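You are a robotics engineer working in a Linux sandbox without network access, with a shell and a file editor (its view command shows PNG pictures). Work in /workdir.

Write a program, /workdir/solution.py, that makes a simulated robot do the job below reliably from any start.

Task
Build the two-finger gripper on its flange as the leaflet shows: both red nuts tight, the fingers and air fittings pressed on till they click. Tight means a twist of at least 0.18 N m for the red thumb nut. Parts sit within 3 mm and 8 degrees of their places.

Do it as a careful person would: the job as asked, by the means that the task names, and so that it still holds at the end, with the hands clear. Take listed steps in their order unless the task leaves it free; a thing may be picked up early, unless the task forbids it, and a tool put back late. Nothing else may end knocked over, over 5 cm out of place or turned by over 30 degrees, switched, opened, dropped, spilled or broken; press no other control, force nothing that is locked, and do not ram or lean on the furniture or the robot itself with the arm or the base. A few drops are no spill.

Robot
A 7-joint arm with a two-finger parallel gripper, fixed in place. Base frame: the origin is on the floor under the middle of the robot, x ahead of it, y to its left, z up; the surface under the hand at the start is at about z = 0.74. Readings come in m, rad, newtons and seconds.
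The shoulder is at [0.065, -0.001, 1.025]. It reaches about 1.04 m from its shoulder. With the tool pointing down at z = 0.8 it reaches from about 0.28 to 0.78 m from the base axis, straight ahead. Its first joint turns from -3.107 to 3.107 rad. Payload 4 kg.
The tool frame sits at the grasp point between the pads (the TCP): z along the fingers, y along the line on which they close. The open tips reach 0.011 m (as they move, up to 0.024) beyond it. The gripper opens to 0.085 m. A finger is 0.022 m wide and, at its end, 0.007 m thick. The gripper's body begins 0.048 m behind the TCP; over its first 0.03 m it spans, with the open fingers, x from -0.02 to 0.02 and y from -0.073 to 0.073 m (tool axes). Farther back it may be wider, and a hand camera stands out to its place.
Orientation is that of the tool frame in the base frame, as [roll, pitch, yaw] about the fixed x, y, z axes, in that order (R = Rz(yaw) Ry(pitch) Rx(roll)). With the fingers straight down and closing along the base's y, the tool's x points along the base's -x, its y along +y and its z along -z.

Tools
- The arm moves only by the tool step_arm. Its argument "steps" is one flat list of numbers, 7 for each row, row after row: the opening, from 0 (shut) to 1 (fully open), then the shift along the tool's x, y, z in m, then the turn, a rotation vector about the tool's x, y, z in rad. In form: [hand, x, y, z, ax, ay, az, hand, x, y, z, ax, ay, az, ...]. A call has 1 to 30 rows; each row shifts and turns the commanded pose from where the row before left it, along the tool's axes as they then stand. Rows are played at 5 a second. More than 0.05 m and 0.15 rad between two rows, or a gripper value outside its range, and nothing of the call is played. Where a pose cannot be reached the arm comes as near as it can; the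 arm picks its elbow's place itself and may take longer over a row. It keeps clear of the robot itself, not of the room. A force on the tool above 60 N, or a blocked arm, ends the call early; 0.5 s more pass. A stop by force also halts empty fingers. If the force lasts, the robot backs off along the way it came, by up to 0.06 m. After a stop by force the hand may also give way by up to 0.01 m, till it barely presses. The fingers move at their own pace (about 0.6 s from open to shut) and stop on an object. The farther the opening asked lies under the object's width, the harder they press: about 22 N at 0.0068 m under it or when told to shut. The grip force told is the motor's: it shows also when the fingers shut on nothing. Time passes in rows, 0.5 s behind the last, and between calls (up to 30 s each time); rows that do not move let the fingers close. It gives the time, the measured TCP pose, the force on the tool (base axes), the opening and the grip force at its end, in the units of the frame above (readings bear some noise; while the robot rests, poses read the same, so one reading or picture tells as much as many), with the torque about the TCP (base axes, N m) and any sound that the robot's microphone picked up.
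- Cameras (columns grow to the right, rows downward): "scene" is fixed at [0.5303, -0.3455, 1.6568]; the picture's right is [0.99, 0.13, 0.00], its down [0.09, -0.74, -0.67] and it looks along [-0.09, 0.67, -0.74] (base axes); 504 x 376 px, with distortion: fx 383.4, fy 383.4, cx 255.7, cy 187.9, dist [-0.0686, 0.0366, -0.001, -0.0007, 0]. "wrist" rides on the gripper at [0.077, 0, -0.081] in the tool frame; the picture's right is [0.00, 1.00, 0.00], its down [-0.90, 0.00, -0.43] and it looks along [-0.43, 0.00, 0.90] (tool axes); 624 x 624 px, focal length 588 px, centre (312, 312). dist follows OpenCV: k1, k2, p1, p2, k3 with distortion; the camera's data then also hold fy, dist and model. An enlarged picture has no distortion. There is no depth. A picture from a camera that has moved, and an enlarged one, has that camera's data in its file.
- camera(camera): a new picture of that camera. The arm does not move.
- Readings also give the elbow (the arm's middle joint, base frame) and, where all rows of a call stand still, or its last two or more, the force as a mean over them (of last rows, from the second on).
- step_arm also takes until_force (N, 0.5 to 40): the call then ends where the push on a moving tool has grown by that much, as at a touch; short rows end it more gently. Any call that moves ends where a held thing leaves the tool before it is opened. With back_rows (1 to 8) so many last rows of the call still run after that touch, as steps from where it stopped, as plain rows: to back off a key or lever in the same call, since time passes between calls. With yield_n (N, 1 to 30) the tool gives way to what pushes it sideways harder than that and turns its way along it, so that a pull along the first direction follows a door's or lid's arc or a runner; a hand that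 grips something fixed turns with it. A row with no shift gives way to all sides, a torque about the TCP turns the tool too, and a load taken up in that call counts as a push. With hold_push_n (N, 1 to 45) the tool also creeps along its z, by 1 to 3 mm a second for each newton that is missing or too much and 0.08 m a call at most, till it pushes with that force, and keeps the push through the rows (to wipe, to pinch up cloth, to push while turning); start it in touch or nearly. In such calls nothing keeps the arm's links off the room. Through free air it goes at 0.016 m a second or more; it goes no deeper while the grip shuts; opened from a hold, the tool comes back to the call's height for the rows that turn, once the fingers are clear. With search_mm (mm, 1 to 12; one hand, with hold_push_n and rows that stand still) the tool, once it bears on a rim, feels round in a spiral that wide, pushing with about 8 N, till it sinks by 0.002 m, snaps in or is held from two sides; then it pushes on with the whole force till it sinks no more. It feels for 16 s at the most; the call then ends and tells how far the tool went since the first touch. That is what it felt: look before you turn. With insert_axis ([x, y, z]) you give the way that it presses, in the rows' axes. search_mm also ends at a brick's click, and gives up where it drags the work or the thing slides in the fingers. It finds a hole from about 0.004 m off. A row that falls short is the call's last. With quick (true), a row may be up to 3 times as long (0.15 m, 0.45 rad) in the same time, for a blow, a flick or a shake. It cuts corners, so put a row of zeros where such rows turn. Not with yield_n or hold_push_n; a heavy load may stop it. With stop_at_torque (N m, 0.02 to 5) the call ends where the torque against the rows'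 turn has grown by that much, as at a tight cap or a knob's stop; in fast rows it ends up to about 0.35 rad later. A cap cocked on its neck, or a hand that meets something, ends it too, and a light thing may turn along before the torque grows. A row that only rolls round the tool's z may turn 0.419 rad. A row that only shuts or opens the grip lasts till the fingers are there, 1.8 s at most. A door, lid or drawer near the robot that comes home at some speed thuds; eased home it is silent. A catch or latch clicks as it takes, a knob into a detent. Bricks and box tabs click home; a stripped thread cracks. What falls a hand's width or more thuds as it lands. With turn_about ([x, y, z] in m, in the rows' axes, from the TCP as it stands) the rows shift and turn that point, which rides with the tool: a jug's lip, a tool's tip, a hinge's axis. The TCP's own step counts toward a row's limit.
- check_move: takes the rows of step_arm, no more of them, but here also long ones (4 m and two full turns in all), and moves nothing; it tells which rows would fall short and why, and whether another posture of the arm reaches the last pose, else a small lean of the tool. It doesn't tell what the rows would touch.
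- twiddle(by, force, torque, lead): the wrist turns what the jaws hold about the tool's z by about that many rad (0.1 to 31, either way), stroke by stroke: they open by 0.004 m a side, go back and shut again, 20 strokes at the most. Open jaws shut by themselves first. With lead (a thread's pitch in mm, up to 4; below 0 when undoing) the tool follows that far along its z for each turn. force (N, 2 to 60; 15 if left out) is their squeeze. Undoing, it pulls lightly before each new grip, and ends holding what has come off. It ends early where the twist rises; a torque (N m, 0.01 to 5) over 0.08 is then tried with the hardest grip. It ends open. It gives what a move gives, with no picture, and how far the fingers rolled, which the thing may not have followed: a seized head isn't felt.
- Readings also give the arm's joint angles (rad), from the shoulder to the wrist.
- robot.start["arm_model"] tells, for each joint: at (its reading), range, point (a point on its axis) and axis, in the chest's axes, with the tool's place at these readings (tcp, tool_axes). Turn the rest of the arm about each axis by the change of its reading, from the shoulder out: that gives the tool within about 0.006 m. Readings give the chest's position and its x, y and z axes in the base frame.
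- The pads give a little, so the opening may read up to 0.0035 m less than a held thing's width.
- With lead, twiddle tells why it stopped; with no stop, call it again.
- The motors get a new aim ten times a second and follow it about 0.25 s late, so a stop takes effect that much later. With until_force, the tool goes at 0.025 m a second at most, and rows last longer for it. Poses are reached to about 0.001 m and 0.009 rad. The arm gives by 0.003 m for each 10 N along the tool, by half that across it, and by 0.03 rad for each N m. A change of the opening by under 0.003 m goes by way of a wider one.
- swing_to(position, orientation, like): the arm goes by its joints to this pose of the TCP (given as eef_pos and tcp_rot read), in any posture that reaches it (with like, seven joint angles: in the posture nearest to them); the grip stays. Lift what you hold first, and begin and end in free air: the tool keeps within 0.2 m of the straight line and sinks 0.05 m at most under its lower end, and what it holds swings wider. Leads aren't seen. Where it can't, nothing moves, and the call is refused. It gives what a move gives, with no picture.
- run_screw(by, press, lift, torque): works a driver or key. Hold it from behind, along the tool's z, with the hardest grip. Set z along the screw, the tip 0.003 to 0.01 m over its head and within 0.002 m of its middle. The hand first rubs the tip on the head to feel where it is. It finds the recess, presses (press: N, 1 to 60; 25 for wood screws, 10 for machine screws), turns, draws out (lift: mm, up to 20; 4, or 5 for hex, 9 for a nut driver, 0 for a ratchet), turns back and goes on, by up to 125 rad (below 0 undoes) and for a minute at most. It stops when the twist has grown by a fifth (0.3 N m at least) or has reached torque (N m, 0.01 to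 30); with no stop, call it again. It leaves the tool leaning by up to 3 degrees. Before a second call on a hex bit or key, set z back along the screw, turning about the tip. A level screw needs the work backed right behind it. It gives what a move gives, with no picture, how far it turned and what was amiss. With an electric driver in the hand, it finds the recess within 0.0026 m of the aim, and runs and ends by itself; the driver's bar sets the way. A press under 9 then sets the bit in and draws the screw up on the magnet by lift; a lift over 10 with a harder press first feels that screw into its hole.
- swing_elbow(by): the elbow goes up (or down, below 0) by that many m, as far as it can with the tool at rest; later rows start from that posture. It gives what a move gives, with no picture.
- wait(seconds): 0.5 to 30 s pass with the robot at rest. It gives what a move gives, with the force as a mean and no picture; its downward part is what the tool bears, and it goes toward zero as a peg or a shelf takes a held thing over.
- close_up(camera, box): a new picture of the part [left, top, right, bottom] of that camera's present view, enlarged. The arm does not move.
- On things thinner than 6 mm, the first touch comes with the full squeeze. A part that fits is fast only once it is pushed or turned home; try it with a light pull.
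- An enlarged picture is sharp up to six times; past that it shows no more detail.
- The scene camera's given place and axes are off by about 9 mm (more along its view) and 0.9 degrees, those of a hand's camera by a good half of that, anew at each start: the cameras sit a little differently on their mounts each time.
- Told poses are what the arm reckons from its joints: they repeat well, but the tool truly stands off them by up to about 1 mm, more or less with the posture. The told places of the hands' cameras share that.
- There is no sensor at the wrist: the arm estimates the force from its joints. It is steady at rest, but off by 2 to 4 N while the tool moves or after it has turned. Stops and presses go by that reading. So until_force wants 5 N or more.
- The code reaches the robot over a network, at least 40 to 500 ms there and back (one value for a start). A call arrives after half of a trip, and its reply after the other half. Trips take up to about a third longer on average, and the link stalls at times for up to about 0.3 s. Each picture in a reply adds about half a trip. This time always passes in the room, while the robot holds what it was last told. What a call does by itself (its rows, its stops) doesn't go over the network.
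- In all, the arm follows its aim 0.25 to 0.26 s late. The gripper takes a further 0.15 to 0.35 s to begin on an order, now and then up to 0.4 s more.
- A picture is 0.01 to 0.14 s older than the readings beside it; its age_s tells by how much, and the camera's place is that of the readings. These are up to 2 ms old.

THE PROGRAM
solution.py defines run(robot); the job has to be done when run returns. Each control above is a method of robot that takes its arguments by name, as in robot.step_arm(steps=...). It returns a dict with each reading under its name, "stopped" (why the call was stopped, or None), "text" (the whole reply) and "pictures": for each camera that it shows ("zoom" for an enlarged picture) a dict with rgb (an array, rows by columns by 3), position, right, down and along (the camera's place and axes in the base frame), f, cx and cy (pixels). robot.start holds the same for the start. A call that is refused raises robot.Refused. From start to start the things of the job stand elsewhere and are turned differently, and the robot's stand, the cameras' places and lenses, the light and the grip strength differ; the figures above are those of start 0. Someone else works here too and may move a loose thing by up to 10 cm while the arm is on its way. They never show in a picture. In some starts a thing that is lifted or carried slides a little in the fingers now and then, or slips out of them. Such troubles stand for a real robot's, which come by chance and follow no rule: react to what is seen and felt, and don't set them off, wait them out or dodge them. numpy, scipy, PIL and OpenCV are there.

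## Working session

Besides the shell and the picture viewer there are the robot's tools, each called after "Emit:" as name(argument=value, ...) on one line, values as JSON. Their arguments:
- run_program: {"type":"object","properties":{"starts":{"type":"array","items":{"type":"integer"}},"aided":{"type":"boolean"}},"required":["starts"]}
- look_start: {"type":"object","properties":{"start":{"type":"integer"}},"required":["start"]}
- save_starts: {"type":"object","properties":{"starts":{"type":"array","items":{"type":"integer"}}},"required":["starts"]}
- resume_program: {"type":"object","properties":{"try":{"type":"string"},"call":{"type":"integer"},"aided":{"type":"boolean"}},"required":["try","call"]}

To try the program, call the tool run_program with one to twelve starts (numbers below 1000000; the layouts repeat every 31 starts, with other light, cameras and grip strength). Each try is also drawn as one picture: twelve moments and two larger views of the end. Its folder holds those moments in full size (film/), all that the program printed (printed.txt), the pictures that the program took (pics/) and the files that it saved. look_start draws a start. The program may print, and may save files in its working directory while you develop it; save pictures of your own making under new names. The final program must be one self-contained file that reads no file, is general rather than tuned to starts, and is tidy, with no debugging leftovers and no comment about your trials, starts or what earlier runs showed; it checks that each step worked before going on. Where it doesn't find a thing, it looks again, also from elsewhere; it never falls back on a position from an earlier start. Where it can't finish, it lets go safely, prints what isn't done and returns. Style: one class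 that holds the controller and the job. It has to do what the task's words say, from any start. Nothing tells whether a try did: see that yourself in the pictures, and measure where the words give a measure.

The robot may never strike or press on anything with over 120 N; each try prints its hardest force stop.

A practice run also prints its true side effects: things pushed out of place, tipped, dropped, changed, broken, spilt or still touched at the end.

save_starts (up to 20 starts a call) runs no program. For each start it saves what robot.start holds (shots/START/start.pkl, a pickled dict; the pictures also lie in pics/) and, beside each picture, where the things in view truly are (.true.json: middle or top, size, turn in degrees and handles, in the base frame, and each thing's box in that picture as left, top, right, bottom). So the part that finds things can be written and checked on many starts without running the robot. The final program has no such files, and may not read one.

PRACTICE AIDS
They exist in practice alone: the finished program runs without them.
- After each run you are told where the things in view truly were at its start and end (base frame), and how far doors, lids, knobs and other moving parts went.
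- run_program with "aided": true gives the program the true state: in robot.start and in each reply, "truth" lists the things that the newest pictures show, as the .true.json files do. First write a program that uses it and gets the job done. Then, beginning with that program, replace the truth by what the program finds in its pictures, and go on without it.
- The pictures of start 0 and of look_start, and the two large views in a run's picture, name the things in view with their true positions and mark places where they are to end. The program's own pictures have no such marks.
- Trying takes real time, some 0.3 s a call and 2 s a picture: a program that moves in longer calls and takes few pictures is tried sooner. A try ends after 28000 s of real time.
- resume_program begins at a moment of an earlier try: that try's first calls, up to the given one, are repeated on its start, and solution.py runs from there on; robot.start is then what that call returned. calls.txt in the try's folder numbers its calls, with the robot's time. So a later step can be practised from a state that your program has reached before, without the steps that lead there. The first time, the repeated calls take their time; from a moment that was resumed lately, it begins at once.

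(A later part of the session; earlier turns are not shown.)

```bash
cd /workdir/dev; cat e_job.py
```

```text
# ---------------------------------------------------------------- the job

def kind(colours, period, every, *pinches, drop=0.0):
    """A kind of part: its colours, its symmetry, and how it is held.

    A pinch is the point between the fingertips (x, y, z), the turn of the hand on the part and the width
    there; it repeats every so many degrees. The part is let go drop mm above its seat.
    """
    return Record(colours=colours.split(), period=period, every=every, pinches=pinches, drop=drop)


PARTS = {
    "housing": kind("steel", 360, 180, (0, -39.7, 14, 0, 32.5)),
    "cover": kind("blue", 180, 180, *[(x, 0, 6.2, 0, 58) for x in (0, 15, -15, 30, -30)]),
    "nut": kind("red", 15, 15, (0, 0, 11, 0, 25.4)),
    "tip": kind("orange", 90, 90, (0, 0, 11, 0, 20)),
    "pinion": kind("brass", 30, 30, (0, 0, 10.5, 15, 26.5), drop=6.3),
    "sensor": kind("green", 15, 15, (0, 0, 28.5, 0, 13)),
    "fitting": kind("blue brass", 60, 15, (0, 0, 15.5, 0, 16)),
    "finger": kind("black", 360, 90, (0, 0, 27, 0, 15.9)),
    "dowel": kind("black", 15, 15, (0, 0, 15.5, 0, 10), drop=1.6),
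    "rack": kind("steel", 360, 180, (20, 0, 18, 0, 8), (0, 0, 6.5, 90, 60)),
}


def step_of(name, x, y, z, yaw, entry, host=None):
    """A step of the leaflet: the seat on the flange, how far above it the part first meets
    the others, and the earlier step whose part it has to match."""
    return Record(name=name, seat=pose(x, y, z, yaw * DEG), entry=entry, host=host)


LEAFLET = [
    step_of("housing", 0, 0, 0, 0, 34),
    step_of("pinion", 0, 0, 5.9, 0, 11.7),
    step_of("rack", 6, 18.8, 5.9, 0, 11.7, host=1),
    step_of("rack", -6, -18.8, 5.9, 180, 11.7, host=1),
    step_of("dowel", 42, 0, 5.6, 0, 12),
    step_of("dowel", -42, 0, 5.6, 0, 12),
    step_of("cover", 0, 0, 17.6, 0, 17.8),
    step_of("nut", 68, 0, 25.1, 0, 8.9),
    step_of("nut", -68, 0, 25.1, 0, 8.9),
    step_of("finger", 26, 0, 26.4, 0, 9, host=2),
    step_of("finger", -26, 0, 26.4, 180, 9, host=3),
    step_of("tip", 26, 0, 63.7, 0, 11.7, host=9),
    step_of("tip", -26, 0, 63.7, 0, 11.7, host=10),
    step_of("fitting", 34, -43, 9.7, 90, 7.9),
    step_of("fitting", -34, -43, 9.7, 90, 7.9),
    step_of("sensor", 0, -43, 5.6, 0, 12),
]

# The points, in the flange's axes, that the hand camera looks at to see the whole work area.
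SURVEY = [(0, 90), (-160, 90), (-320, 90), (-320, -90), (-160, -90), (0, -90), (170, -90), (340, -90), (340, 90), (170, 90)]
PITCH_RADIUS = 12.0
RACK_PLAY = 0.35


def likeliest_offset(misses):
    """Where a seat most likely is, relative to where it was seen, given the offsets that have missed it."""
    grid = np.mgrid[-20:21, -20:21].reshape(2, -1).T / 10
    chance = np.exp(-np.square(grid).sum(1) / (2 * 0.7 ** 2))
    for miss in misses:
        chance *= 1 - 0.9 * np.exp(-np.square(grid - miss).sum(1) / (2 * 0.45 ** 2))
    return grid[chance.argmax()]


class Builder:
    """Controls the arm and does the job."""

    def __init__(self, robot):
        self.robot = robot
        pieces = shapes()
        pieces["covered"] = pieces["housing"] + [(low + 17.6 * UP, high + 17.6 * UP, colour)
                                                 for low, high, colour in pieces["cover"]]
        self.models = {name: solid(some) for name, some in pieces.items()}
        self.rests = {name: resting_poses(self.models[name], PARTS[name].period) for name in PARTS}
        self.read(robot.start)
        self.aim, self.gap = self.hand, 85.0
        self.camera = inverse(self.hand) @ told_camera(robot.start["pictures"]["wrist"])
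        self.base = self.table = self.held = None
        self.built, self.loose, self.furniture = [], [], np.zeros((0, 3))
        self.clicked = False

    # ----- moving

    def read(self, reply):
        self.reply = reply
        self.hand = frame(Rotation.from_euler("xyz", reply["tcp_rot"]).as_matrix(), np.array(reply["eef_pos"]) * 1000)
        self.width = reply["finger_gap"] * 1000
        if "snap" in str(reply.get("heard")) or "pop" in str(reply.get("heard")):
            self.clicked = str(reply["heard"]).rfind("snap") > str(reply["heard"]).rfind("pop")

    def play(self, poses, **options):
        """Takes the hand through the poses, a row for each. True if it ended at a touch that was asked for."""
        for first in range(0, len(poses), 30):
            path, rows = [self.aim] + poses[first:first + 30], []
            for before, after in zip(path, path[1:]):
                step = inverse(before) @ after
                rows += [self.gap / 85, *step[:3, 3] / 1000, *turn_between(np.eye(4), step)]
            self.read(self.robot.step_arm(steps=[float(v) for v in rows], **options))
            stop = self.reply["stopped"]
            if stop and "as was asked" not in stop:
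                self.aim = self.hand
                raise RuntimeError(stop)
            self.aim = path[-1] if not stop else min(
                (blend(a, b, t) for a, b in zip(path, path[1:]) for t in np.linspace(0, 1, 6)),
                key=lambda p: np.linalg.norm(p[:3, 3] - self.hand[:3, 3]))
            if self.held and self.width < self.held.width / 2:
                raise RuntimeError("it slipped out of the fingers")
            if stop:
                return True
        return False

    def move(self, *goals, stride=40.0):
        """Moves through free air in straight lines, and comes to rest."""
        poses = [self.aim]
        for goal in goals:
            poses += path_between(poses[-1], goal, stride)
        self.play(poses[1:] + poses[-1:] * 2)
        short = np.linalg.norm(self.hand[:3, 3] - self.aim[:3, 3]) + 50 * np.linalg.norm(turn_between(self.hand, self.aim))
        self.aim = blend(self.aim, self.hand, 1.0 if short > 3 else 0.8)
        if short > 12:
            raise RuntimeError("the arm fell short of a pose")

    def feel(self, goal, stride=1.0, force=8.0):
        """Moves towards the goal until the push has grown by force. True if it has."""
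        return self.play(path_between(self.aim, goal, stride), until_force=force)

    def grip(self, gap):
        self.gap = float(np.clip(gap, 0, 85))
        self.play([self.aim])

    def unwind(self):
        """Turns the wrist back to the middle of its range."""
        self.play([self.aim @ pose(yaw=angle) for angle in np.linspace(0, self.reply["joint angles"][6], 10)[1:]])

    def spare_elbow(self, goal):
        """Swings the elbow, where need be, so that it stays clear of the mast on the robot's stand."""
        joints = np.array(self.reply["joint angles"])
        swivel = joints[2] - np.array([0, 0.26 * (attitude(goal)[1] - attitude(self.aim)[1])])
        limit = 1.3 * (62 * DEG - max(azimuth(self.aim[:3, 3]), azimuth(goal[:3, 3])))
        change = min(max(0, -80 * DEG - swivel.min()), limit - swivel.max())
        if abs(change) > 3 * DEG:
            joints[[0, 2]] += (change + np.sign(change) * 5 * DEG) / 0.6
            try:
                self.read(self.robot.swing_to(position=(self.aim[:3, 3] / 1000).tolist(), like=joints.tolist(),
                                              orientation=Rotation.from_matrix(self.aim[:3, :3]).as_euler("xyz").tolist()))
            except self.robot.Refused:
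                self.read(self.robot.swing_elbow(by=0.03))

    def outline(self, gap):
        """Boxes round the hand and what it holds."""
        if not self.held:
            return hand_boxes(gap)
        corners = apply(self.held.place, self.models[self.held.name].hull)
        return np.vstack([hand_boxes(self.held.width), np.r_[corners.min(0), corners.max(0)]])

    def travel(self, goal):
        """Goes up, across above everything that stands on the table, and down to the goal."""
        boxes, points = self.outline(self.gap), self.obstacles()
        hanging = max(-(boxes.reshape(-1, 2, 3) * end[2, :3]).min(1).sum(1).min() for end in (self.aim, goal))
        for height in TABLE + hanging + np.arange(60, 300, 15):
            up, over = (raised(end, max(0, height - end[2, 3])) for end in (self.aim, goal))
            if all(clearance(hand, boxes, points) > 10 for hand in path_between(up, over, 15)):
                break
        if np.linalg.norm(goal[:2, 3] - self.aim[:2, 3]) < 15 and np.linalg.norm(turn_between(self.aim, goal)) < 0.15:
            return self.move(goal, stride=20)
        self.move(up, stride=25)
        self.spare_elbow(goal)
        self.move(over, goal)

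    def clear_above(self, hand, least=60):
        """The first pose, at least so far above this one, in which the open hand is well clear."""
        points = self.obstacles()
        return raised(hand, next((by for by in range(least, 150, 10)
                                  if clearance(raised(hand, by), hand_boxes(85), points) > 8), 150))

    # ----- looking

    def look(self):
        view = view_of(self.robot.camera(camera="wrist")["pictures"]["wrist"], self.hand @ self.camera)
        view.fingers = [(solid(pads(self.width) + links(self.width), spacing=30), self.hand)]
        return view

    def closer(self, view, points):
        """The view and, if the points fill little of it, an enlarged picture of them."""
        pixels = np.clip(project(view, points), 0, 623)
        half = int(max(np.ptp(pixels, axis=0).max() / 2 + 16, 52))
        if half > 240:
            return [view]
        u, v = np.clip((pixels.min(0) + pixels.max(0)) / 2, half, 624 - half).astype(int).tolist()
        reply = self.robot.close_up(camera="wrist", box=[u - half, v - half, u + half, v + half])
        zoom = view_of(reply["pictures"]["zoom"], view.camera)
        zoom.fingers = view.fingers
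        return [view, zoom]

    def look_at(self, target, distance=400.0):
        """A view of the target from above, and from a distance that keeps the hand over the leaflet."""
        hands = []
        for tilt in *range(25, 70, 5), 20, 15, 10:
            hand = leaning_out(target, tilt * DEG)
            hand = pose(*target - apply(hand @ self.camera, distance * UP)) @ hand
            hands.append(raised(hand, max(0, TABLE + distance - 110 - hand[2, 3])))
        self.gap = 85.0
        self.travel(min(hands, key=strain))
        return self.look()

    def calibrate(self, view):
        """Finds how the camera truly sits on the hand, from where it sees the pads. True if that is clear."""
        model, spread, view.fingers = solid(pads(self.width)), (5, 5, 5, DEG, DEG, DEG), []
        tries = search(model, [pose(*depth * view.camera[:3, 2]) @ self.hand for depth in range(-30, 31, 3)],
                       view, 15, 0.7, level=False)
        best = max((fit(model, place, [view], spread=spread) for place in tries), key=lambda r: r.score)
        corners = apply(best.place, model.hull)
        zooms = [self.closer(view, corners[side * model.hull[:, 1] > 0])[-1] for side in (1, -1)]
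        best = fit(model, best.place, [view] + zooms, spread=spread)
        if best.score > 0.7:
            self.camera = inverse(best.place) @ view.camera
        return best.score > 0.7

    def find_flange(self):
        """Finds the flange roughly, in the scene picture or else from the hand, then closely."""
        picture = self.robot.close_up(camera="scene", box=[0, 0, 504, 376])["pictures"]["zoom"]
        for angle in None, 40, 0, 80, -40:
            view = view_of(picture, told_camera(picture)) if angle is None else self.look_at(
                apply(pose(yaw=angle * DEG), (600, 0, TABLE)), 550)
            contrast, rough = spot_flange(view)
            if contrast < 0.5 or not any(self.calibrate(self.look_at(apply(rough, (x, 90, -16)))) for x in (0, 120, -120)):
                continue
            views = [self.look_at(apply(rough, (x, y, -16))) for x, y in ((-40, -60), (60, 40))]
            found = recognise(self.models["flange"], [rough @ pose(yaw=a * DEG) for a in range(-8, 9, 2)], views, 40)
            if found.score > 0.6:
                self.base = found.place
                return
        raise RuntimeError("the flange was not found")

    def survey(self, round_=0):
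        """Looks over the table for the parts; in later rounds from elsewhere, and for fallen parts too."""
        shift = 45 * np.array([np.cos(2.4 * round_), np.sin(2.4 * round_)]) * (round_ > 0)
        views = [self.look_at(apply(self.base, (*shift + spot, -16))) for spot in SURVEY]
        table, known, self.loose = chart(views, self.base), self.assembly(), []
        for name in "block", *PARTS:
            model, colours, period = self.models[name], ["brass"], 180
            wanted = sum(step.name == name for step in LEAFLET[len(self.built):]) or int(name == "block")
            if name in PARTS:
                colours, period = PARTS[name].colours, PARTS[name].period
            for rests in [[pose(*-model.middle[:2])], self.rests.get(name, [])[1:]][:2 if round_ else 1]:
                spots = likely_spots(table, colours, model.radius, known)[:wanted + 6 + 3 * round_] if wanted else []
                found = [recognise(model, [pose(*spot[:2], TABLE, yaw * DEG) @ rest for yaw in range(
                    0, period if rest[2, 2] > 0.99 else 360, 6 if model.radius > 50 else 15 if period == 15 else 10)],
                    views, 10 + model.radius / 3, known) for spot in spots for rest in rests]
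                for result in sorted(found, key=lambda r: -r.score):
                    middle = apply(result.place, model.middle)
                    twin = any(body is model and np.linalg.norm(apply(at, model.middle) - middle) < model.radius / 2
                               for body, at in known)
                    if wanted and result.score > 0.6 and not twin:
                        wanted -= 1
                        place = raised(result.place, TABLE - apply(result.place, model.hull)[:, 2].min())
                        known.append((model, place))
                        self.loose.append(Record(name=name, place=place, score=result.score))
        table.free = table.seen & ~taken(table, known)
        self.table, self.furniture = table, furniture(table, known)

    def assembly(self, but=None):
        if self.base is None:
            return []
        return [(self.models["flange"], self.base)] + [(self.models[part.name], self.base @ part.place)
                                                       for part in self.built if part is not but]

    def things(self, but=None):
        return self.assembly() + [(self.models[part.name], part.place) for part in self.loose if part is not but]

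    def obstacles(self, near=None, but=None):
        points = np.vstack([self.furniture] + [apply(place, model.dots) for model, place in self.things(but)])
        return points if near is None else points[np.linalg.norm(points[:, :2] - near[:2], axis=1) < 200]

    def refit_base(self, view, others=()):
        """Fits the big parts of the assembly, which tell best where it is."""
        names = [part.name for part in self.built]
        model = self.models["covered" if "cover" in names else "housing" if names else "flange"]
< truncated lines 282-370 >
...   for yaw in range(0, 360, 30):
                        place = pose(*spot[:2], TABLE, yaw * DEG) @ rest
                        hand = place @ inverse(hold.place)
                        cost = hold.cost + self.awkward(hand, hold.width + 10, points) if abs(hand[2, 1]) < 0.2 else np.inf
                        if cost < best.cost:
                            best = Record(cost=cost, hold=hold, seat=None, place=place)
                if best.cost < np.inf:
                    return best
        return None

    def plan(self, part, step):
        holds = self.holds(part)
        return holds and (self.plan_seating(holds, step) or self.plan_parking(holds, part.place[2, 2]))

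    # ----- handling

    def inspect(self, part, view):
        """Updates the pose of a loose part from a close view. True if it lies about where it was thought to."""
        model, before = self.models[part.name], part.place
        middle, others = apply(before, model.middle), self.things(part)
        spins = [0] if PARTS[part.name].period == 15 and before[2, 2] > 0.99 else range(-9, 10, 3)
        found = recognise(model, [turned_about(before, middle, spin * DEG * UP) for spin in spins], [view], 12, others)
        if found.score < 0.5:
            self.note("lost " + part.name, found, model, [view], before)
            raise RuntimeError("it is not where it was seen")
        views = self.closer(view, apply(found.place, model.hull))
        spin = wrap(turn_between(before, found.place)[2]) if len(spins) > 1 else 0
        prior = pose(*(apply(found.place, model.middle) - middle)[:2]) @ turned_about(before, middle, spin * UP)
        found = fit(model, found.place, views, others, prior=prior,
                    spread=(2, 2, 0.05, 0.02 * DEG, 0.02 * DEG, 3 * DEG if len(spins) > 1 else 1e-4))
        self.note("loose " + part.name, found, model, views, before)
        part.place = found.place
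        return np.linalg.norm(apply(part.place, model.middle) - middle) < 3 and np.linalg.norm(turn_between(before, part.place)) < 0.1

    def pick(self, part, hold):
        goal = part.place @ inverse(hold.place)
        self.gap = hold.gap
        self.move(raised(goal, self.aim[2, 3] - goal[2, 3]), raised(goal, 30))
        if self.feel(goal, stride=4, force=10) and self.hand[2, 3] > goal[2, 3] + 2:
            raise RuntimeError("the fingers met something on their way down")
        self.grip(0)
        if abs(self.width - hold.width) > 2.5:
            raise RuntimeError("the fingers did not close on it")
        shift = apply(inverse(self.hand) @ part.place, hold.point) - apply(hold.place, hold.point)
        hold.place = pose(shift[0], 0, shift[2]) @ hold.place
        self.held = hold
        self.loose = [other for other in self.loose if other is not part]
        self.move(raised(self.aim, 20), stride=10)

    def release(self, room=5):
        name, place, width = self.held.name, self.hand @ self.held.place, self.held.width
        self.held = None
        self.grip(width + room)
        self.move(raised(self.aim, 20), self.clear_above(self.aim), stride=10)
        return Record(name=name, place=place, score=1.0)

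    def measure(self):
        """Looks how the held part sits in the fingers, where it may have slid. Returns the view."""
        held, model, view = self.held, self.models[self.held.name], self.look()
        axes, place, others = self.hand[:3, :3], self.hand @ self.held.place, self.assembly()
        corners, pivot = apply(place, model.hull), apply(place, held.point)
        views = self.closer(view, np.vstack([corners + 4 * axes[:, 0], corners - 4 * axes[:, 0]]))
        spin = DEG if PARTS[held.name].period > 15 else 1e-3
        found = fit(model, place, views, others, spread=(1.5, 0.3, 0.1, 0.5 * DEG, 2 * DEG, spin), axes=axes)
        slid = []
        for depth in -6, -3, 0, 3, 6:
            places = [pose(*depth * view.camera[:3, 2]) @ turned_about(place, pivot, tilt * DEG * axes[:, 1]) for tilt in range(-30, 31, 5)]
            for start in search(model, places, views[-1], 8, 0.5, level=False, keep=1):
                slid.append(fit(model, start, views, others, most=200, spread=(3, 0.5, 3, DEG, 5 * DEG, spin), axes=axes))
        self.note("held " + held.name, found, model, views, place, axes)
        best = max(slid, key=lambda r: r.score, default=found)
        if best.score > found.score + 0.1:
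            found = best
            self.note("slid " + held.name, found, model, views, place, axes)
        if found.score < 0.35:
            raise RuntimeError("it cannot be made out between the fingers")
        held.place = inverse(self.hand) @ found.place
        return view

    def park(self):
        """Sets the held part down on a free spot of the table."""
        self.held.cost = 0.0
        plan = self.plan_parking([self.held], -1.0)
        if not plan:
            raise RuntimeError("there is no place to set it down")
        self.travel(raised(plan.place, 25) @ inverse(self.held.place))
        self.measure()
        self.move(raised(plan.place, 8) @ inverse(self.held.place), stride=10)
        self.feel(raised(plan.place, -3) @ inverse(self.held.place), force=6)
        part = self.release(room=10)
        part.place = plan.place
        self.loose.append(part)

    def rake(self, part):
        """Draws the nearer end of a part that is out of reach towards the robot, with the shut fingers."""
        model = self.models[part.name]
        dots, middle = apply(part.place, model.dots), apply(part.place, model.middle)
        outward, points = unit(np.r_[middle[:2], 0]), self.obstacles(middle, part)
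        across, starts = (dots - middle) @ np.cross(UP, outward), []
        for share, lean in product((0.7, -0.7, 0.4, -0.4, 0), (35, 45, 55)):
            edge = dots[np.abs(across - share * np.abs(across).max()) < 8]
            behind = edge[(edge @ outward).argmax()] + 18 * outward
            hand = leaning_out(np.r_[behind[:2], TABLE + 6.7], lean * DEG) @ pose(z=5 - tip_reach(0))
            starts.append((self.awkward(hand, 0, points) + lean / 10 + behind @ outward / 2 - 40 * abs(share), hand))
        cost, hand = min(starts, key=lambda start: start[0])
        if cost == np.inf:
            raise RuntimeError("the fingers cannot get at it")
        self.gap = 0.0
        self.travel(raised(hand, 40))
        if self.feel(hand, stride=3) and self.hand[2, 3] > hand[2, 3] + 2:
            raise RuntimeError("the fingers met something on their way down")
        self.feel(pose(*-55 * outward) @ hand, stride=4, force=15)
        self.move(pose(*5 * outward) @ self.aim, pose(*5 * outward) @ raised(self.aim, 60), stride=15)
        self.survey()

    def fetch(self, step):
        """Picks a part up so that it can go into its seat, after moving it to a better place if need be."""
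        for _ in range(8):
            parts = [part for part in self.loose if part.name == step.name]
            if not parts:
                raise RuntimeError("it was not found")
            plans = [(self.plan(part, step), part) for part in parts]
            plan, part = min(plans, key=lambda p: p[0].cost + 50 * (p[0].seat is None) if p[0] else np.inf)
            self.planned(part, plan)
            if not plan:
                if self.inspect(part, self.look_at(part.place[:3, 3], 300)):
                    self.rake(part)
                continue
            self.gap = 85.0
            self.travel(self.clear_above(part.place @ inverse(plan.hold.place)))
            if self.inspect(part, self.look()):
                self.pick(part, plan.hold)
                if plan.seat is not None:
                    return plan.seat
                self.park()
        raise RuntimeError("no way was found to take it")

    def planned(self, part, plan):
        pass

    def refit_host(self, host, view, others=()):
        """Sees where a part that can slide or turn in the housing stands now."""
        views = self.closer(view, apply(self.base @ host.place, self.models[host.name].hull))
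        slide, spin = (0.4, 5 * DEG) if host.name == "pinion" else (2, 0.5 * DEG)
        found = self.refit_built(host, views, others, spread=(slide, 0.4, 0.1, 0.2 * DEG, 0.2 * DEG, spin))
        if found.score > 0.5 and found.count > 40:
            host.place = found.place

    def matched(self, step, seat):
        """The seat, shifted to suit the part that this one meshes with or goes on."""
        if step.host is None:
            return seat
        host = self.built[step.host]
        if host.name == "pinion":
            return seat @ pose(-PITCH_RADIUS * wrap(yaw_of(host.place), 30 * DEG), -RACK_PLAY)
        return pose(*apply(host.place @ inverse(host.seat), seat[:3, 3])[:2] - seat[:2, 3]) @ seat

    def hand_for(self, seat, above=0.0):
        return self.base @ raised(seat, above) @ inverse(self.held.place)

    def height_over(self, seat):
        return apply(inverse(self.base @ seat) @ self.hand @ self.held.place, self.held.point)[2] - self.held.point[2]

    def press_home(self, step, seat):
        """Lowers the held part until it bears, and helps it on where that is safe. True if it went in."""
        drop, snaps = PARTS[step.name].drop, step.name in ("finger", "fitting")

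        def is_in():
            return self.clicked if snaps else self.height_over(seat) < (step.entry - 1.2 if step.name == "nut" else drop + 2)

        self.clicked = False
        self.move(self.hand_for(seat, step.entry + 3), stride=5)
        self.feel(self.hand_for(seat, drop or -2.5))
        if not is_in() and step.name in ("dowel", "fitting", "sensor"):
            self.inserted(step, seat, "spiral", self.height_over(seat))
            self.read(self.robot.step_arm(steps=[0.0] * 14, hold_push_n=14 if snaps else 8, search_mm=2.5,
                                          insert_axis=(-self.hand[2, :3]).tolist()))
            self.aim = self.hand
        for force in (12, 18) if step.name not in ("rack", "nut") else ():
            if not is_in() and self.height_over(seat) < step.entry - 1.5:
                self.inserted(step, seat, f"push {force}", self.height_over(seat))
                self.feel(self.hand_for(seat, drop or -8), force=force)
        return is_in()

    def insert(self, step, seat):
        """Puts the held part into its seat; after each miss it looks again and aims a little aside."""
        misses = []
        while len(misses) < 12:
            self.travel(self.hand_for(seat, step.entry + 12))
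            view, part = self.measure(), [(self.models[step.name], self.hand @ self.held.place)]
            self.refit_base(view, part)
            if step.host is not None:
                self.refit_host(self.built[step.host], view, part)
            target = self.matched(step, seat)
            if self.seating_cost(self.held, raised(target, 1.5), step.entry, self.obstacles(self.hand[:3, 3])) == np.inf:
                raise RuntimeError("it has slid too far in the fingers")
            aside = likeliest_offset(misses)
            done = self.press_home(step, pose(*aside) @ target)
            self.inserted(step, pose(*aside) @ target, aside, self.height_over(seat))
            offset = apply(inverse(self.base) @ self.hand @ self.held.place, self.held.point) - apply(target, self.held.point)
            if done:
                if step.name == "rack" and abs(offset[0] + target[0, 3] - seat[0, 3]) > 0.7:
                    self.feel(self.hand_for(seat, 0.7), stride=0.7)
                    return seat
                return target
            misses.append(offset[:2])
            self.move(raised(self.aim, step.entry + 5 - self.height_over(seat)), stride=5)
        raise RuntimeError("it does not go in")

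    def inserted(self, *a):
        pass

    def tighten(self):
        """Turns the nut down until the twist is well over what counts as tight."""
        for _ in range(8):
            self.read(self.robot.twiddle(by=31, force=15, torque=0.25, lead=1))
            self.aim, self.gap = self.hand, self.width
            if "torque asked for" in str(self.reply["stopped"]):
                return
            if "nothing" in str(self.reply["stopped"]):
                break
        raise RuntimeError("it does not get tight")

    def is_seated(self, part, view):
        """Fits a part that was put in, and tells whether it sits in its place."""
        model = self.models[part.name]
        found = self.refit_built(part, self.closer(view, apply(self.base @ raised(part.place, 2), model.hull)))
        part.place = found.place
        error = apply(found.place, model.middle) - apply(part.seat, model.middle)
        return found.score > 0.45 and np.abs(error).max() < 2.5 and found.place[2, 2] > np.cos(6 * DEG)

    def put_in(self, step):
        if step.name in ("housing", "finger"):
            view = self.look_at(apply(self.base, (0, 0, 20)), 220)
            self.refit_base(view)
            if step.host is not None:
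                self.refit_host(self.built[step.host], view)
        seat = self.fetch(step)
        target = self.insert(step, seat)
        if step.name == "nut":
            self.tighten()
        self.built.append(Record(name=step.name, seat=seat, place=target))
        self.release()
        if step.name == "nut":
            self.unwind()
        self.gap = 85.0
        self.move(self.aim)
        self.grip(85)
        view = self.look()
        self.refit_base(view)
        if not self.is_seated(self.built[-1], view):
            print("NOT SEATED", step.name)

    def recover(self):
        """Gets clear after a trouble, and sets down what is still in the hand."""
        if self.held and self.width < self.held.width / 2:
            self.held = None
        if not self.held:
            self.grip(self.width + 6)
        self.move(raised(self.aim, max(0, min(60, TABLE + 200 - self.aim[2, 3]))), stride=10)
        if abs(self.reply["joint angles"][6]) > 140 * DEG:
            self.unwind()
        if self.held:
            self.park()

    def do(self, step):
        """Does a step of the leaflet; after a trouble it gets clear, looks again and starts anew."""
        for attempt in range(6):
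            try:
                if attempt:
                    self.recover()
                    self.survey(attempt)
                return self.put_in(step)
            except (RuntimeError, self.robot.Refused) as trouble:
                print(f"{step.name}: {trouble}")
        raise RuntimeError(f"the {step.name} could not be fitted")

    def run(self):
        try:
            self.find_flange()
            self.survey()
            for step in LEAFLET:
                self.do(step)
        except (RuntimeError, self.robot.Refused) as trouble:
            print(f"Stopped: {trouble}. Not fitted: {', '.join(step.name for step in LEAFLET[len(self.built):])}.")
        self.recover()
        self.move(raised(self.aim, max(0, TABLE + 220 - self.aim[2, 3])))


def run(robot):
    Builder(robot).run()
```

```bash
cd /workdir/dev; sed -n 278,375p e_job.py; cat d2_find.py
```

```text
    def refit_base(self, view, others=()):
        """Fits the big parts of the assembly, which tell best where it is."""
        names = [part.name for part in self.built]
        model = self.models["covered" if "cover" in names else "housing" if names else "flange"]
        small = [thing for thing, name in zip(self.assembly()[1:], names) if name not in ("housing", "cover")]
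        result = fit(model, self.base, [view], [*others, *small], slack=2, most=900,
                     spread=(0.7, 0.7, 0.3, 0.1 * DEG, 0.1 * DEG, 0.3 * DEG))
        self.note("base", result, model, [view], self.base)
        if result.score > 0.5:
            self.base = result.place

    def refit_built(self, part, views, others=(), spread=(0.5, 0.5, 2, DEG, DEG, 3 * DEG)):
        """Fits a part of the assembly; the pose that results is in the flange's axes."""
        spread = np.array(spread) * [1, 1, 1, 1, 1, 1 if PARTS[part.name].period > 15 else 0.01]
        result = fit(self.models[part.name], self.base @ part.place, views, [*others, *self.assembly(part)],
                     spread=spread, axes=self.base[:3, :3])
        self.note("built " + part.name, result, self.models[part.name], views, self.base @ part.place, self.base[:3, :3])
        result.place = inverse(self.base) @ result.place
        return result

    def note(self, *a):
        pass

    # ----- planning

    def awkward(self, hand, gap, points, floor=TABLE):
        """How hard a pose of the hand among the points is; infinite if it cannot be taken."""
        if hand[2, 2] > -0.45 or strain(hand) or strain(raised(hand, 60)) or lowest(hand, gap)[1] < floor + 5:
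            return np.inf
        room = clearance(hand, hand_boxes(gap), points)
        return max(0, 4 - room) ** 2 + abs(attitude(hand)[1]) / 4 if room > -0.5 else np.inf

    def holds(self, part):
        """The ways to take a part where it lies, the easiest first. place is the part's pose in the hand."""
        model, about = self.models[part.name], PARTS[part.name]
        near, own = self.obstacles(part.place[:3, 3], part), apply(part.place, model.dots)
        floor, found = apply(part.place, model.hull)[:, 2].min(), []
        for rank, (*point, first, width) in enumerate(about.pinches):
            for yaw, pitch in product(range(first, first + 360, about.every), range(-60, 61, 15)):
                closing = (part.place @ pose(yaw=yaw * DEG))[:3, 1]
                if abs(closing[2]) > 0.14:
                    continue
                hand = (pose(*apply(part.place, point), azimuth(closing) - np.pi / 2) @ turn([0, pitch * DEG, 0])
                        @ pose(z=tip_reach(width) - 5) @ DOWN)
                hand = raised(hand, max(0, floor + 1.2 - lowest(hand, width)[0]))
                for gap, narrow in (width + 10, 0), (width + 5, 2):
                    cost = self.awkward(hand, gap, near, floor) + narrow + rank + abs(pitch) / 5
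                    if cost < np.inf and clearance(hand, hand_boxes(gap), own) > 0:
                        found.append(Record(name=part.name, place=inverse(hand) @ part.place, point=point,
                                            width=width, gap=gap, cost=cost))
        return sorted(found, key=lambda hold: hold.cost)

    def seating_cost(self, hold, seat, entry, points):
        """How hard it is to put a part that is held so into the seat, with a free view of it."""
        hand = self.base @ raised(seat, PARTS[hold.name].drop) @ inverse(hold.place)
        lean = np.arccos(np.clip(-hold.place[2, 2], -1, 1)) / DEG
        if lean > 50 or hold.name == "nut" and (lean > 4 or np.hypot(*apply(hold.place, hold.point)[:2]) > 2):
            return np.inf
        cost = self.awkward(hand, hold.width + 5, points)
        if cost < np.inf:
            eye, hull = raised(hand @ self.camera, entry + 12)[:3, 3], self.models[hold.name].hull[::8]
            sight = apply(self.base @ raised(seat, entry + 12), hull) - eye
            cost += 6 * sum((cast(body, at, eye, unit(sight))[0] < np.linalg.norm(sight, axis=1)).mean()
                            for body, at in self.assembly()[8:])
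        return cost

    def plan_seating(self, holds, step):
        """The best of the holds for a step, with the seat turned to suit it, or None."""
        points, costs, best = self.obstacles(apply(self.base, step.seat[:3, 3])), {}, Record(cost=np.inf)
        for hold in takewhile(lambda hold: hold.cost < best.cost, holds):
            for spin in range(0, 360, PARTS[step.name].period):
                seat = step.seat @ pose(yaw=spin * DEG)
                key = tuple(np.round((seat @ inverse(hold.place))[:3] * [20, 20, 20, 1]).flat)
                if key not in costs:
                    costs[key] = self.seating_cost(hold, seat, step.entry, points)
                if hold.cost + costs[key] < best.cost:
                    best = Record(cost=hold.cost + costs[key], hold=hold, seat=seat)
        return best if best.cost < np.inf else None

    def plan_parking(self, holds, upright):
        """The best of the holds to set a part down on free table in easy reach, more upright than it is, or None."""
        name, cells = holds[0].name, self.table.cells
        room = ndimage.distance_transform_edt(self.table.free & ~footprints(self.table, self.things(), 2)) * CELL
        merit = (np.minimum(room, self.models[name].radius + 55) - 0.02 * np.linalg.norm(cells - self.base[:3, 3], axis=2)
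                 - np.maximum(0, np.abs(np.hypot(cells[..., 0], cells[..., 1]) - 580) - 90))
        for _ in range(4):
            spot = cells[np.unravel_index(merit.argmax(), merit.shape)]
            merit[np.linalg.norm(cells - spot, axis=2) < 60] = -np.inf
            points = self.obstacles(spot)
            for rest in sorted(self.rests[name], key=lambda rest: -rest[2, 2]):
                best = Record(cost=np.inf)
                for hold in takewhile(lambda hold: hold.cost < best.cost, holds if rest[2, 2] > min(upright + 0.3, 0.99) else []):
                    for yaw in range(0, 360, 30):
                        place = pose(*spot[:2], TABLE, yaw * DEG) @ rest
                        hand = place @ inverse(hold.place)
                        cost = hold.cost + self.awkward(hand, hold.width + 10, points) if abs(hand[2, 1]) < 0.2 else np.inf
                        if cost < best.cost:
                            best = Record(cost=cost, hold=hold, seat=None, place=place)


# ---------------------------------------------------------- finding things

HUES = {"red": (-20, 11), "orange": (11, 29), "brass": (29, 62), "green": (85, 175), "blue": (195, 245)}
CELL = 2.0
CHART_CORNER = np.array([-540.0, -320.0])


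def brush(size):
    return cv2.getStructuringElement(cv2.MORPH_ELLIPSE, (int(size) | 1, int(size) | 1))


def morph(mask, how, size):
    return cv2.morphologyEx(mask.astype("u1"), how, brush(size)) > 0


def shades(view):
    """Masks of each colour, with the table as white, of what has sharp edges (busy) and of the fingers."""
    if "shades" not in view.cache:
        image, soft = blurred(view, 1.2), blurred(view, 3.0)
        pixels = image[::4, ::4].reshape(-1, 3)
        white = np.median(pixels[pixels.min(1) > 0.7 * np.percentile(pixels.min(1), 90)], 0)
        hue, saturation, value = cv2.split(cv2.cvtColor(image / white, cv2.COLOR_RGB2HSV))
        hue, vivid = (hue + 60) % 360 - 60, (saturation > 0.22) & (value > 0.3)
        masks = {name: vivid & (low <= hue) & (hue < high) for name, (low, high) in HUES.items()}
        masks.update(black=~vivid & (value < 0.38), steel=~vivid & (value > 0.33), grey=~vivid & (value < 0.7))
        sharp = np.abs(image - soft).max(2) > 2.5 + 0.012 * soft.max(2)
        masks["busy"] = morph(morph(sharp, cv2.MORPH_DILATE, 3), cv2.MORPH_CLOSE, 27)
        coarse = np.stack(np.meshgrid(np.arange(0, hue.shape[1], 4), np.arange(0, hue.shape[0], 4)), -1)
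        hit = np.zeros(coarse.shape[:2], bool)
        for body, at in view.fingers:
            hit |= cast(body, at, view.camera[:3, 3], rays_of(view, coarse).reshape(-1, 3))[1].reshape(hit.shape) != ""
        masks["fingers"] = cv2.resize(morph(hit, cv2.MORPH_DILATE, 7).astype("u1"), hue.shape[::-1]) > 0
        view.cache["shades"] = masks
    return view.cache["shades"]


def lookup(mask, pixels):
    column, row = np.moveaxis(np.clip(pixels + 0.5, 0, np.array(mask.shape[::-1]) - 1).astype(int), -1, 0)
    return mask[row, column]


def shows(view, points):
    pixels = project(view, points)
    return within(view, pixels) & ~lookup(shades(view)["fingers"], pixels)


def spot_flange(view):
    """Where a dark oblong of the flange's size lies on light ground: how clearly, and its rough pose."""
    x, y = np.mgrid[-400:1000:4.0, -900:900:4.0]
    pixels = project(view, np.stack([x, y, np.full_like(x, TABLE + 16)], -1))
    grey, shown = sample(view.rgb, pixels).mean(2), within(view, pixels)
    light = np.where(shown, np.clip(4 * grey / np.percentile(grey[shown], 85) - 2, 0, 1), 0.5).astype("f4")
    u, v = np.mgrid[-35:36, -35:36] * 4.0
    found = []
    for yaw in np.arange(0, 180, 4) * DEG:
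        outside = np.maximum(np.abs(u * np.cos(yaw) + v * np.sin(yaw)) - 100, np.abs(v * np.cos(yaw) - u * np.sin(yaw)) - 56)
        inner, ring = outside < -4, (outside > 10) & (outside < 30)
        contrast = cv2.filter2D(light, -1, ring / ring.sum() - inner / inner.sum())
        found.append((contrast.max(), x.flat[contrast.argmax()], y.flat[contrast.argmax()], yaw))
    contrast, x, y, yaw = max(found)
    faces_robot = np.sin(azimuth((x, y)) - yaw) > 0
    return contrast, pose(x, y, TABLE + 16, yaw if faces_robot else yaw - np.pi) @ pose(y=10)


def chart(views, base):
    """A map of the table round the flange: for each cell, the share of the views with each shade there."""
    x, y = np.mgrid[CHART_CORNER[0]:640:CELL, CHART_CORNER[1]:380:CELL]
    cells = apply(base, np.stack([x, y, np.full_like(x, TABLE + 10 - base[2, 3])], -1))
    seen, sums = np.zeros(x.shape), {}
    for view in views:
        pixels, shown, masks = project(view, cells), shows(view, cells), dict(shades(view))
        masks["steel"] = morph(masks["steel"], cv2.MORPH_ERODE, 13) & masks["busy"]
        seen += shown
        for name, mask in masks.items():
            sums[name] = sums.get(name, 0) + (shown & lookup(mask, pixels))
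    return Record(cells=cells, seen=seen > 0, base=base, behind=y > 0,
                  shares={name: (total / np.maximum(seen, 1)).astype("f4") for name, total in sums.items()})


def footprints(table, things, margin):
    """The cells of the chart that lie within margin of the things."""
    mask = np.zeros(table.seen.shape, "u1")
    for model, place in things:
        corners = (apply(inverse(table.base) @ place, model.hull)[:, :2] - CHART_CORNER) / CELL
        cv2.fillConvexPoly(mask, cv2.convexHull(np.round(corners[:, ::-1]).astype("i4")), 1)
    return morph(mask, cv2.MORPH_DILATE, 2 * margin / CELL)


def taken(table, known):
    """The cells where something other than bare table or a known thing shows."""
    return ((table.shares["busy"] > 0.4) | (table.shares["black"] > 0.5)) & ~footprints(table, known, 12)


def bulky(table, known):
    """The cells of unknown things that are bigger than any part, and of the floor."""
    return morph(morph(taken(table, known), cv2.MORPH_CLOSE, 14 / CELL), cv2.MORPH_OPEN, 50 / CELL)


def furniture(table, known):
    """Points on the bulky things behind the work: the leaflet, which leans back, and the valves."""
    floor = morph(morph(table.shares["black"] > 0.5, cv2.MORPH_OPEN, 70 / CELL), cv2.MORPH_DILATE, 20 / CELL)
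    labels, count = ndimage.label(morph(bulky(table, known) & table.behind & ~floor, cv2.MORPH_OPEN, 40 / CELL))
    points = [np.zeros((0, 3))]
    for label in range(1, count + 1):
        rows, columns = np.nonzero(labels == label)
        if np.ptp(rows) * CELL > 300:
            x = np.unique(rows)[20:-20]
            foot = np.polyfit(x, [columns[rows == r].min() for r in x], 1)
            x, z = (a.ravel() for a in np.mgrid[rows.min():rows.max():4, 0:270:8.0])
            corner = np.c_[x, np.polyval(foot, x) + z * np.tan(30 * DEG) / CELL] * CELL + CHART_CORNER
            points.append(apply(table.base, np.c_[corner, z + TABLE - table.base[2, 3]]))
        else:
            points += [table.cells[rows[::8], columns[::8]] + z * UP for z in range(0, 120, 20)]
    return np.vstack(points)


def colour_match(model, place, view, others=()):
    """How well the view has the model's colours inside its outline, and has them not just outside."""
    corners, eye = project(view, apply(place, model.hull)), view.camera[:3, 3]
    low, high = corners.min(0), corners.max(0)
    pixels = np.stack(np.meshgrid(*np.linspace(low - (high - low) / 6, high + (high - low) / 6, 36).T), -1)
    rays = rays_of(view, pixels).reshape(-1, 3)
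    distance, colour = (a.reshape(36, 36) for a in cast(model, place, eye, rays))
    usable = within(view, pixels) & ~lookup(shades(view)["fingers"], pixels)
    for body, at in others:
        usable &= cast(body, at, eye, rays)[0].reshape(36, 36) >= np.minimum(distance, 1e6) - 1
    inside = ndimage.binary_erosion(colour != "") & usable
    outside = ~ndimage.binary_dilation(colour != "", iterations=2) & usable
    right, spilt = np.zeros((2, 36, 36), bool)
    for name in set(colour[inside]):
        there = lookup(shades(view)[name], pixels)
        right |= there & (colour == name)
        spilt |= there & (name != "steel")
    return (right & inside).sum() / max(inside.sum(), 1) * (1 - (spilt & outside).sum() / max(outside.sum(), 1))


def resting_poses(model, period):
    """The ways in which a part can lie on z = 0, with its middle over the origin. The first is upright."""
    inner = model.middle + np.random.default_rng(0).uniform(-1, 1, (6000, 3)) * np.ptp(model.hull, axis=0) / 2
    weight = inner[colour_at(model, inner) != ""].mean(0)
    faces = ConvexHull(model.hull).equations
    heights = -faces[:, :3] @ weight - faces[:, 3]
    feet = weight + heights[:, None] * faces[:, :3]
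    steady = (feet @ faces[:, :3].T + faces[:, 3]).max(1) < 0.02
    poses, downs = [], np.zeros((0, 3))
    for down in [-UP, *faces[steady, :3][np.argsort(heights[steady])]]:
        if all((downs @ apply(pose(yaw=yaw * DEG), down) < 0.95).all() for yaw in range(0, 360, period)):
            lying = frame(Rotation.align_vectors([-UP], [down])[0].as_matrix())
            poses.append(pose(*-apply(lying, model.middle)[:2], -apply(lying, model.hull)[:, 2].min()) @ lying)
            downs = np.vstack([downs, down])
    return poses


def recognise(model, places, views, reach, others=()):
    """The best fit, by edges and colours, of a thing that lies within reach of one of the poses."""
    middle, corners = apply(places[0], model.middle), apply(places[0], model.hull)
    views = sorted((view for view in views if shows(view, middle)), key=lambda view: np.linalg.norm(
        project(view, middle) - view.centre) - 600 * shows(view, corners).mean())[:3]
    best = Record(place=places[0], score=0.0)
    for place in search(model, places, views[0], reach, max(1, model.radius / 30), others) if views else []:
        result = fit(model, place, views, others, slack=max(2, model.radius / 12), most=150,
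                     spread=(4, 4, 1, 0.2 * DEG, 0.2 * DEG, 6 * DEG))
        result.score *= np.mean([colour_match(model, result.place, view, others) for view in views])
        best = max(best, result, key=lambda r: r.score)
    return best


def likely_spots(table, colours, radius, known):
    """The points of the chart, best first, where a patch of the colours and about the radius lies."""
    share = sum(table.shares[name] for name in colours) * ~footprints(table, known, 5)
    size = radius / 3 / CELL
    heat = cv2.GaussianBlur(share, (0, 0), size) - 0.9 * cv2.GaussianBlur(share, (0, 0), 2.5 * size)
    peaks = (heat == ndimage.maximum_filter(heat, int(4 * size) | 1)) & (heat > 0.02)
    if radius < 50:
        peaks &= ~morph(bulky(table, known), cv2.MORPH_ERODE, 14 / CELL)
    return table.cells[peaks][np.argsort(-heat[peaks])]
```

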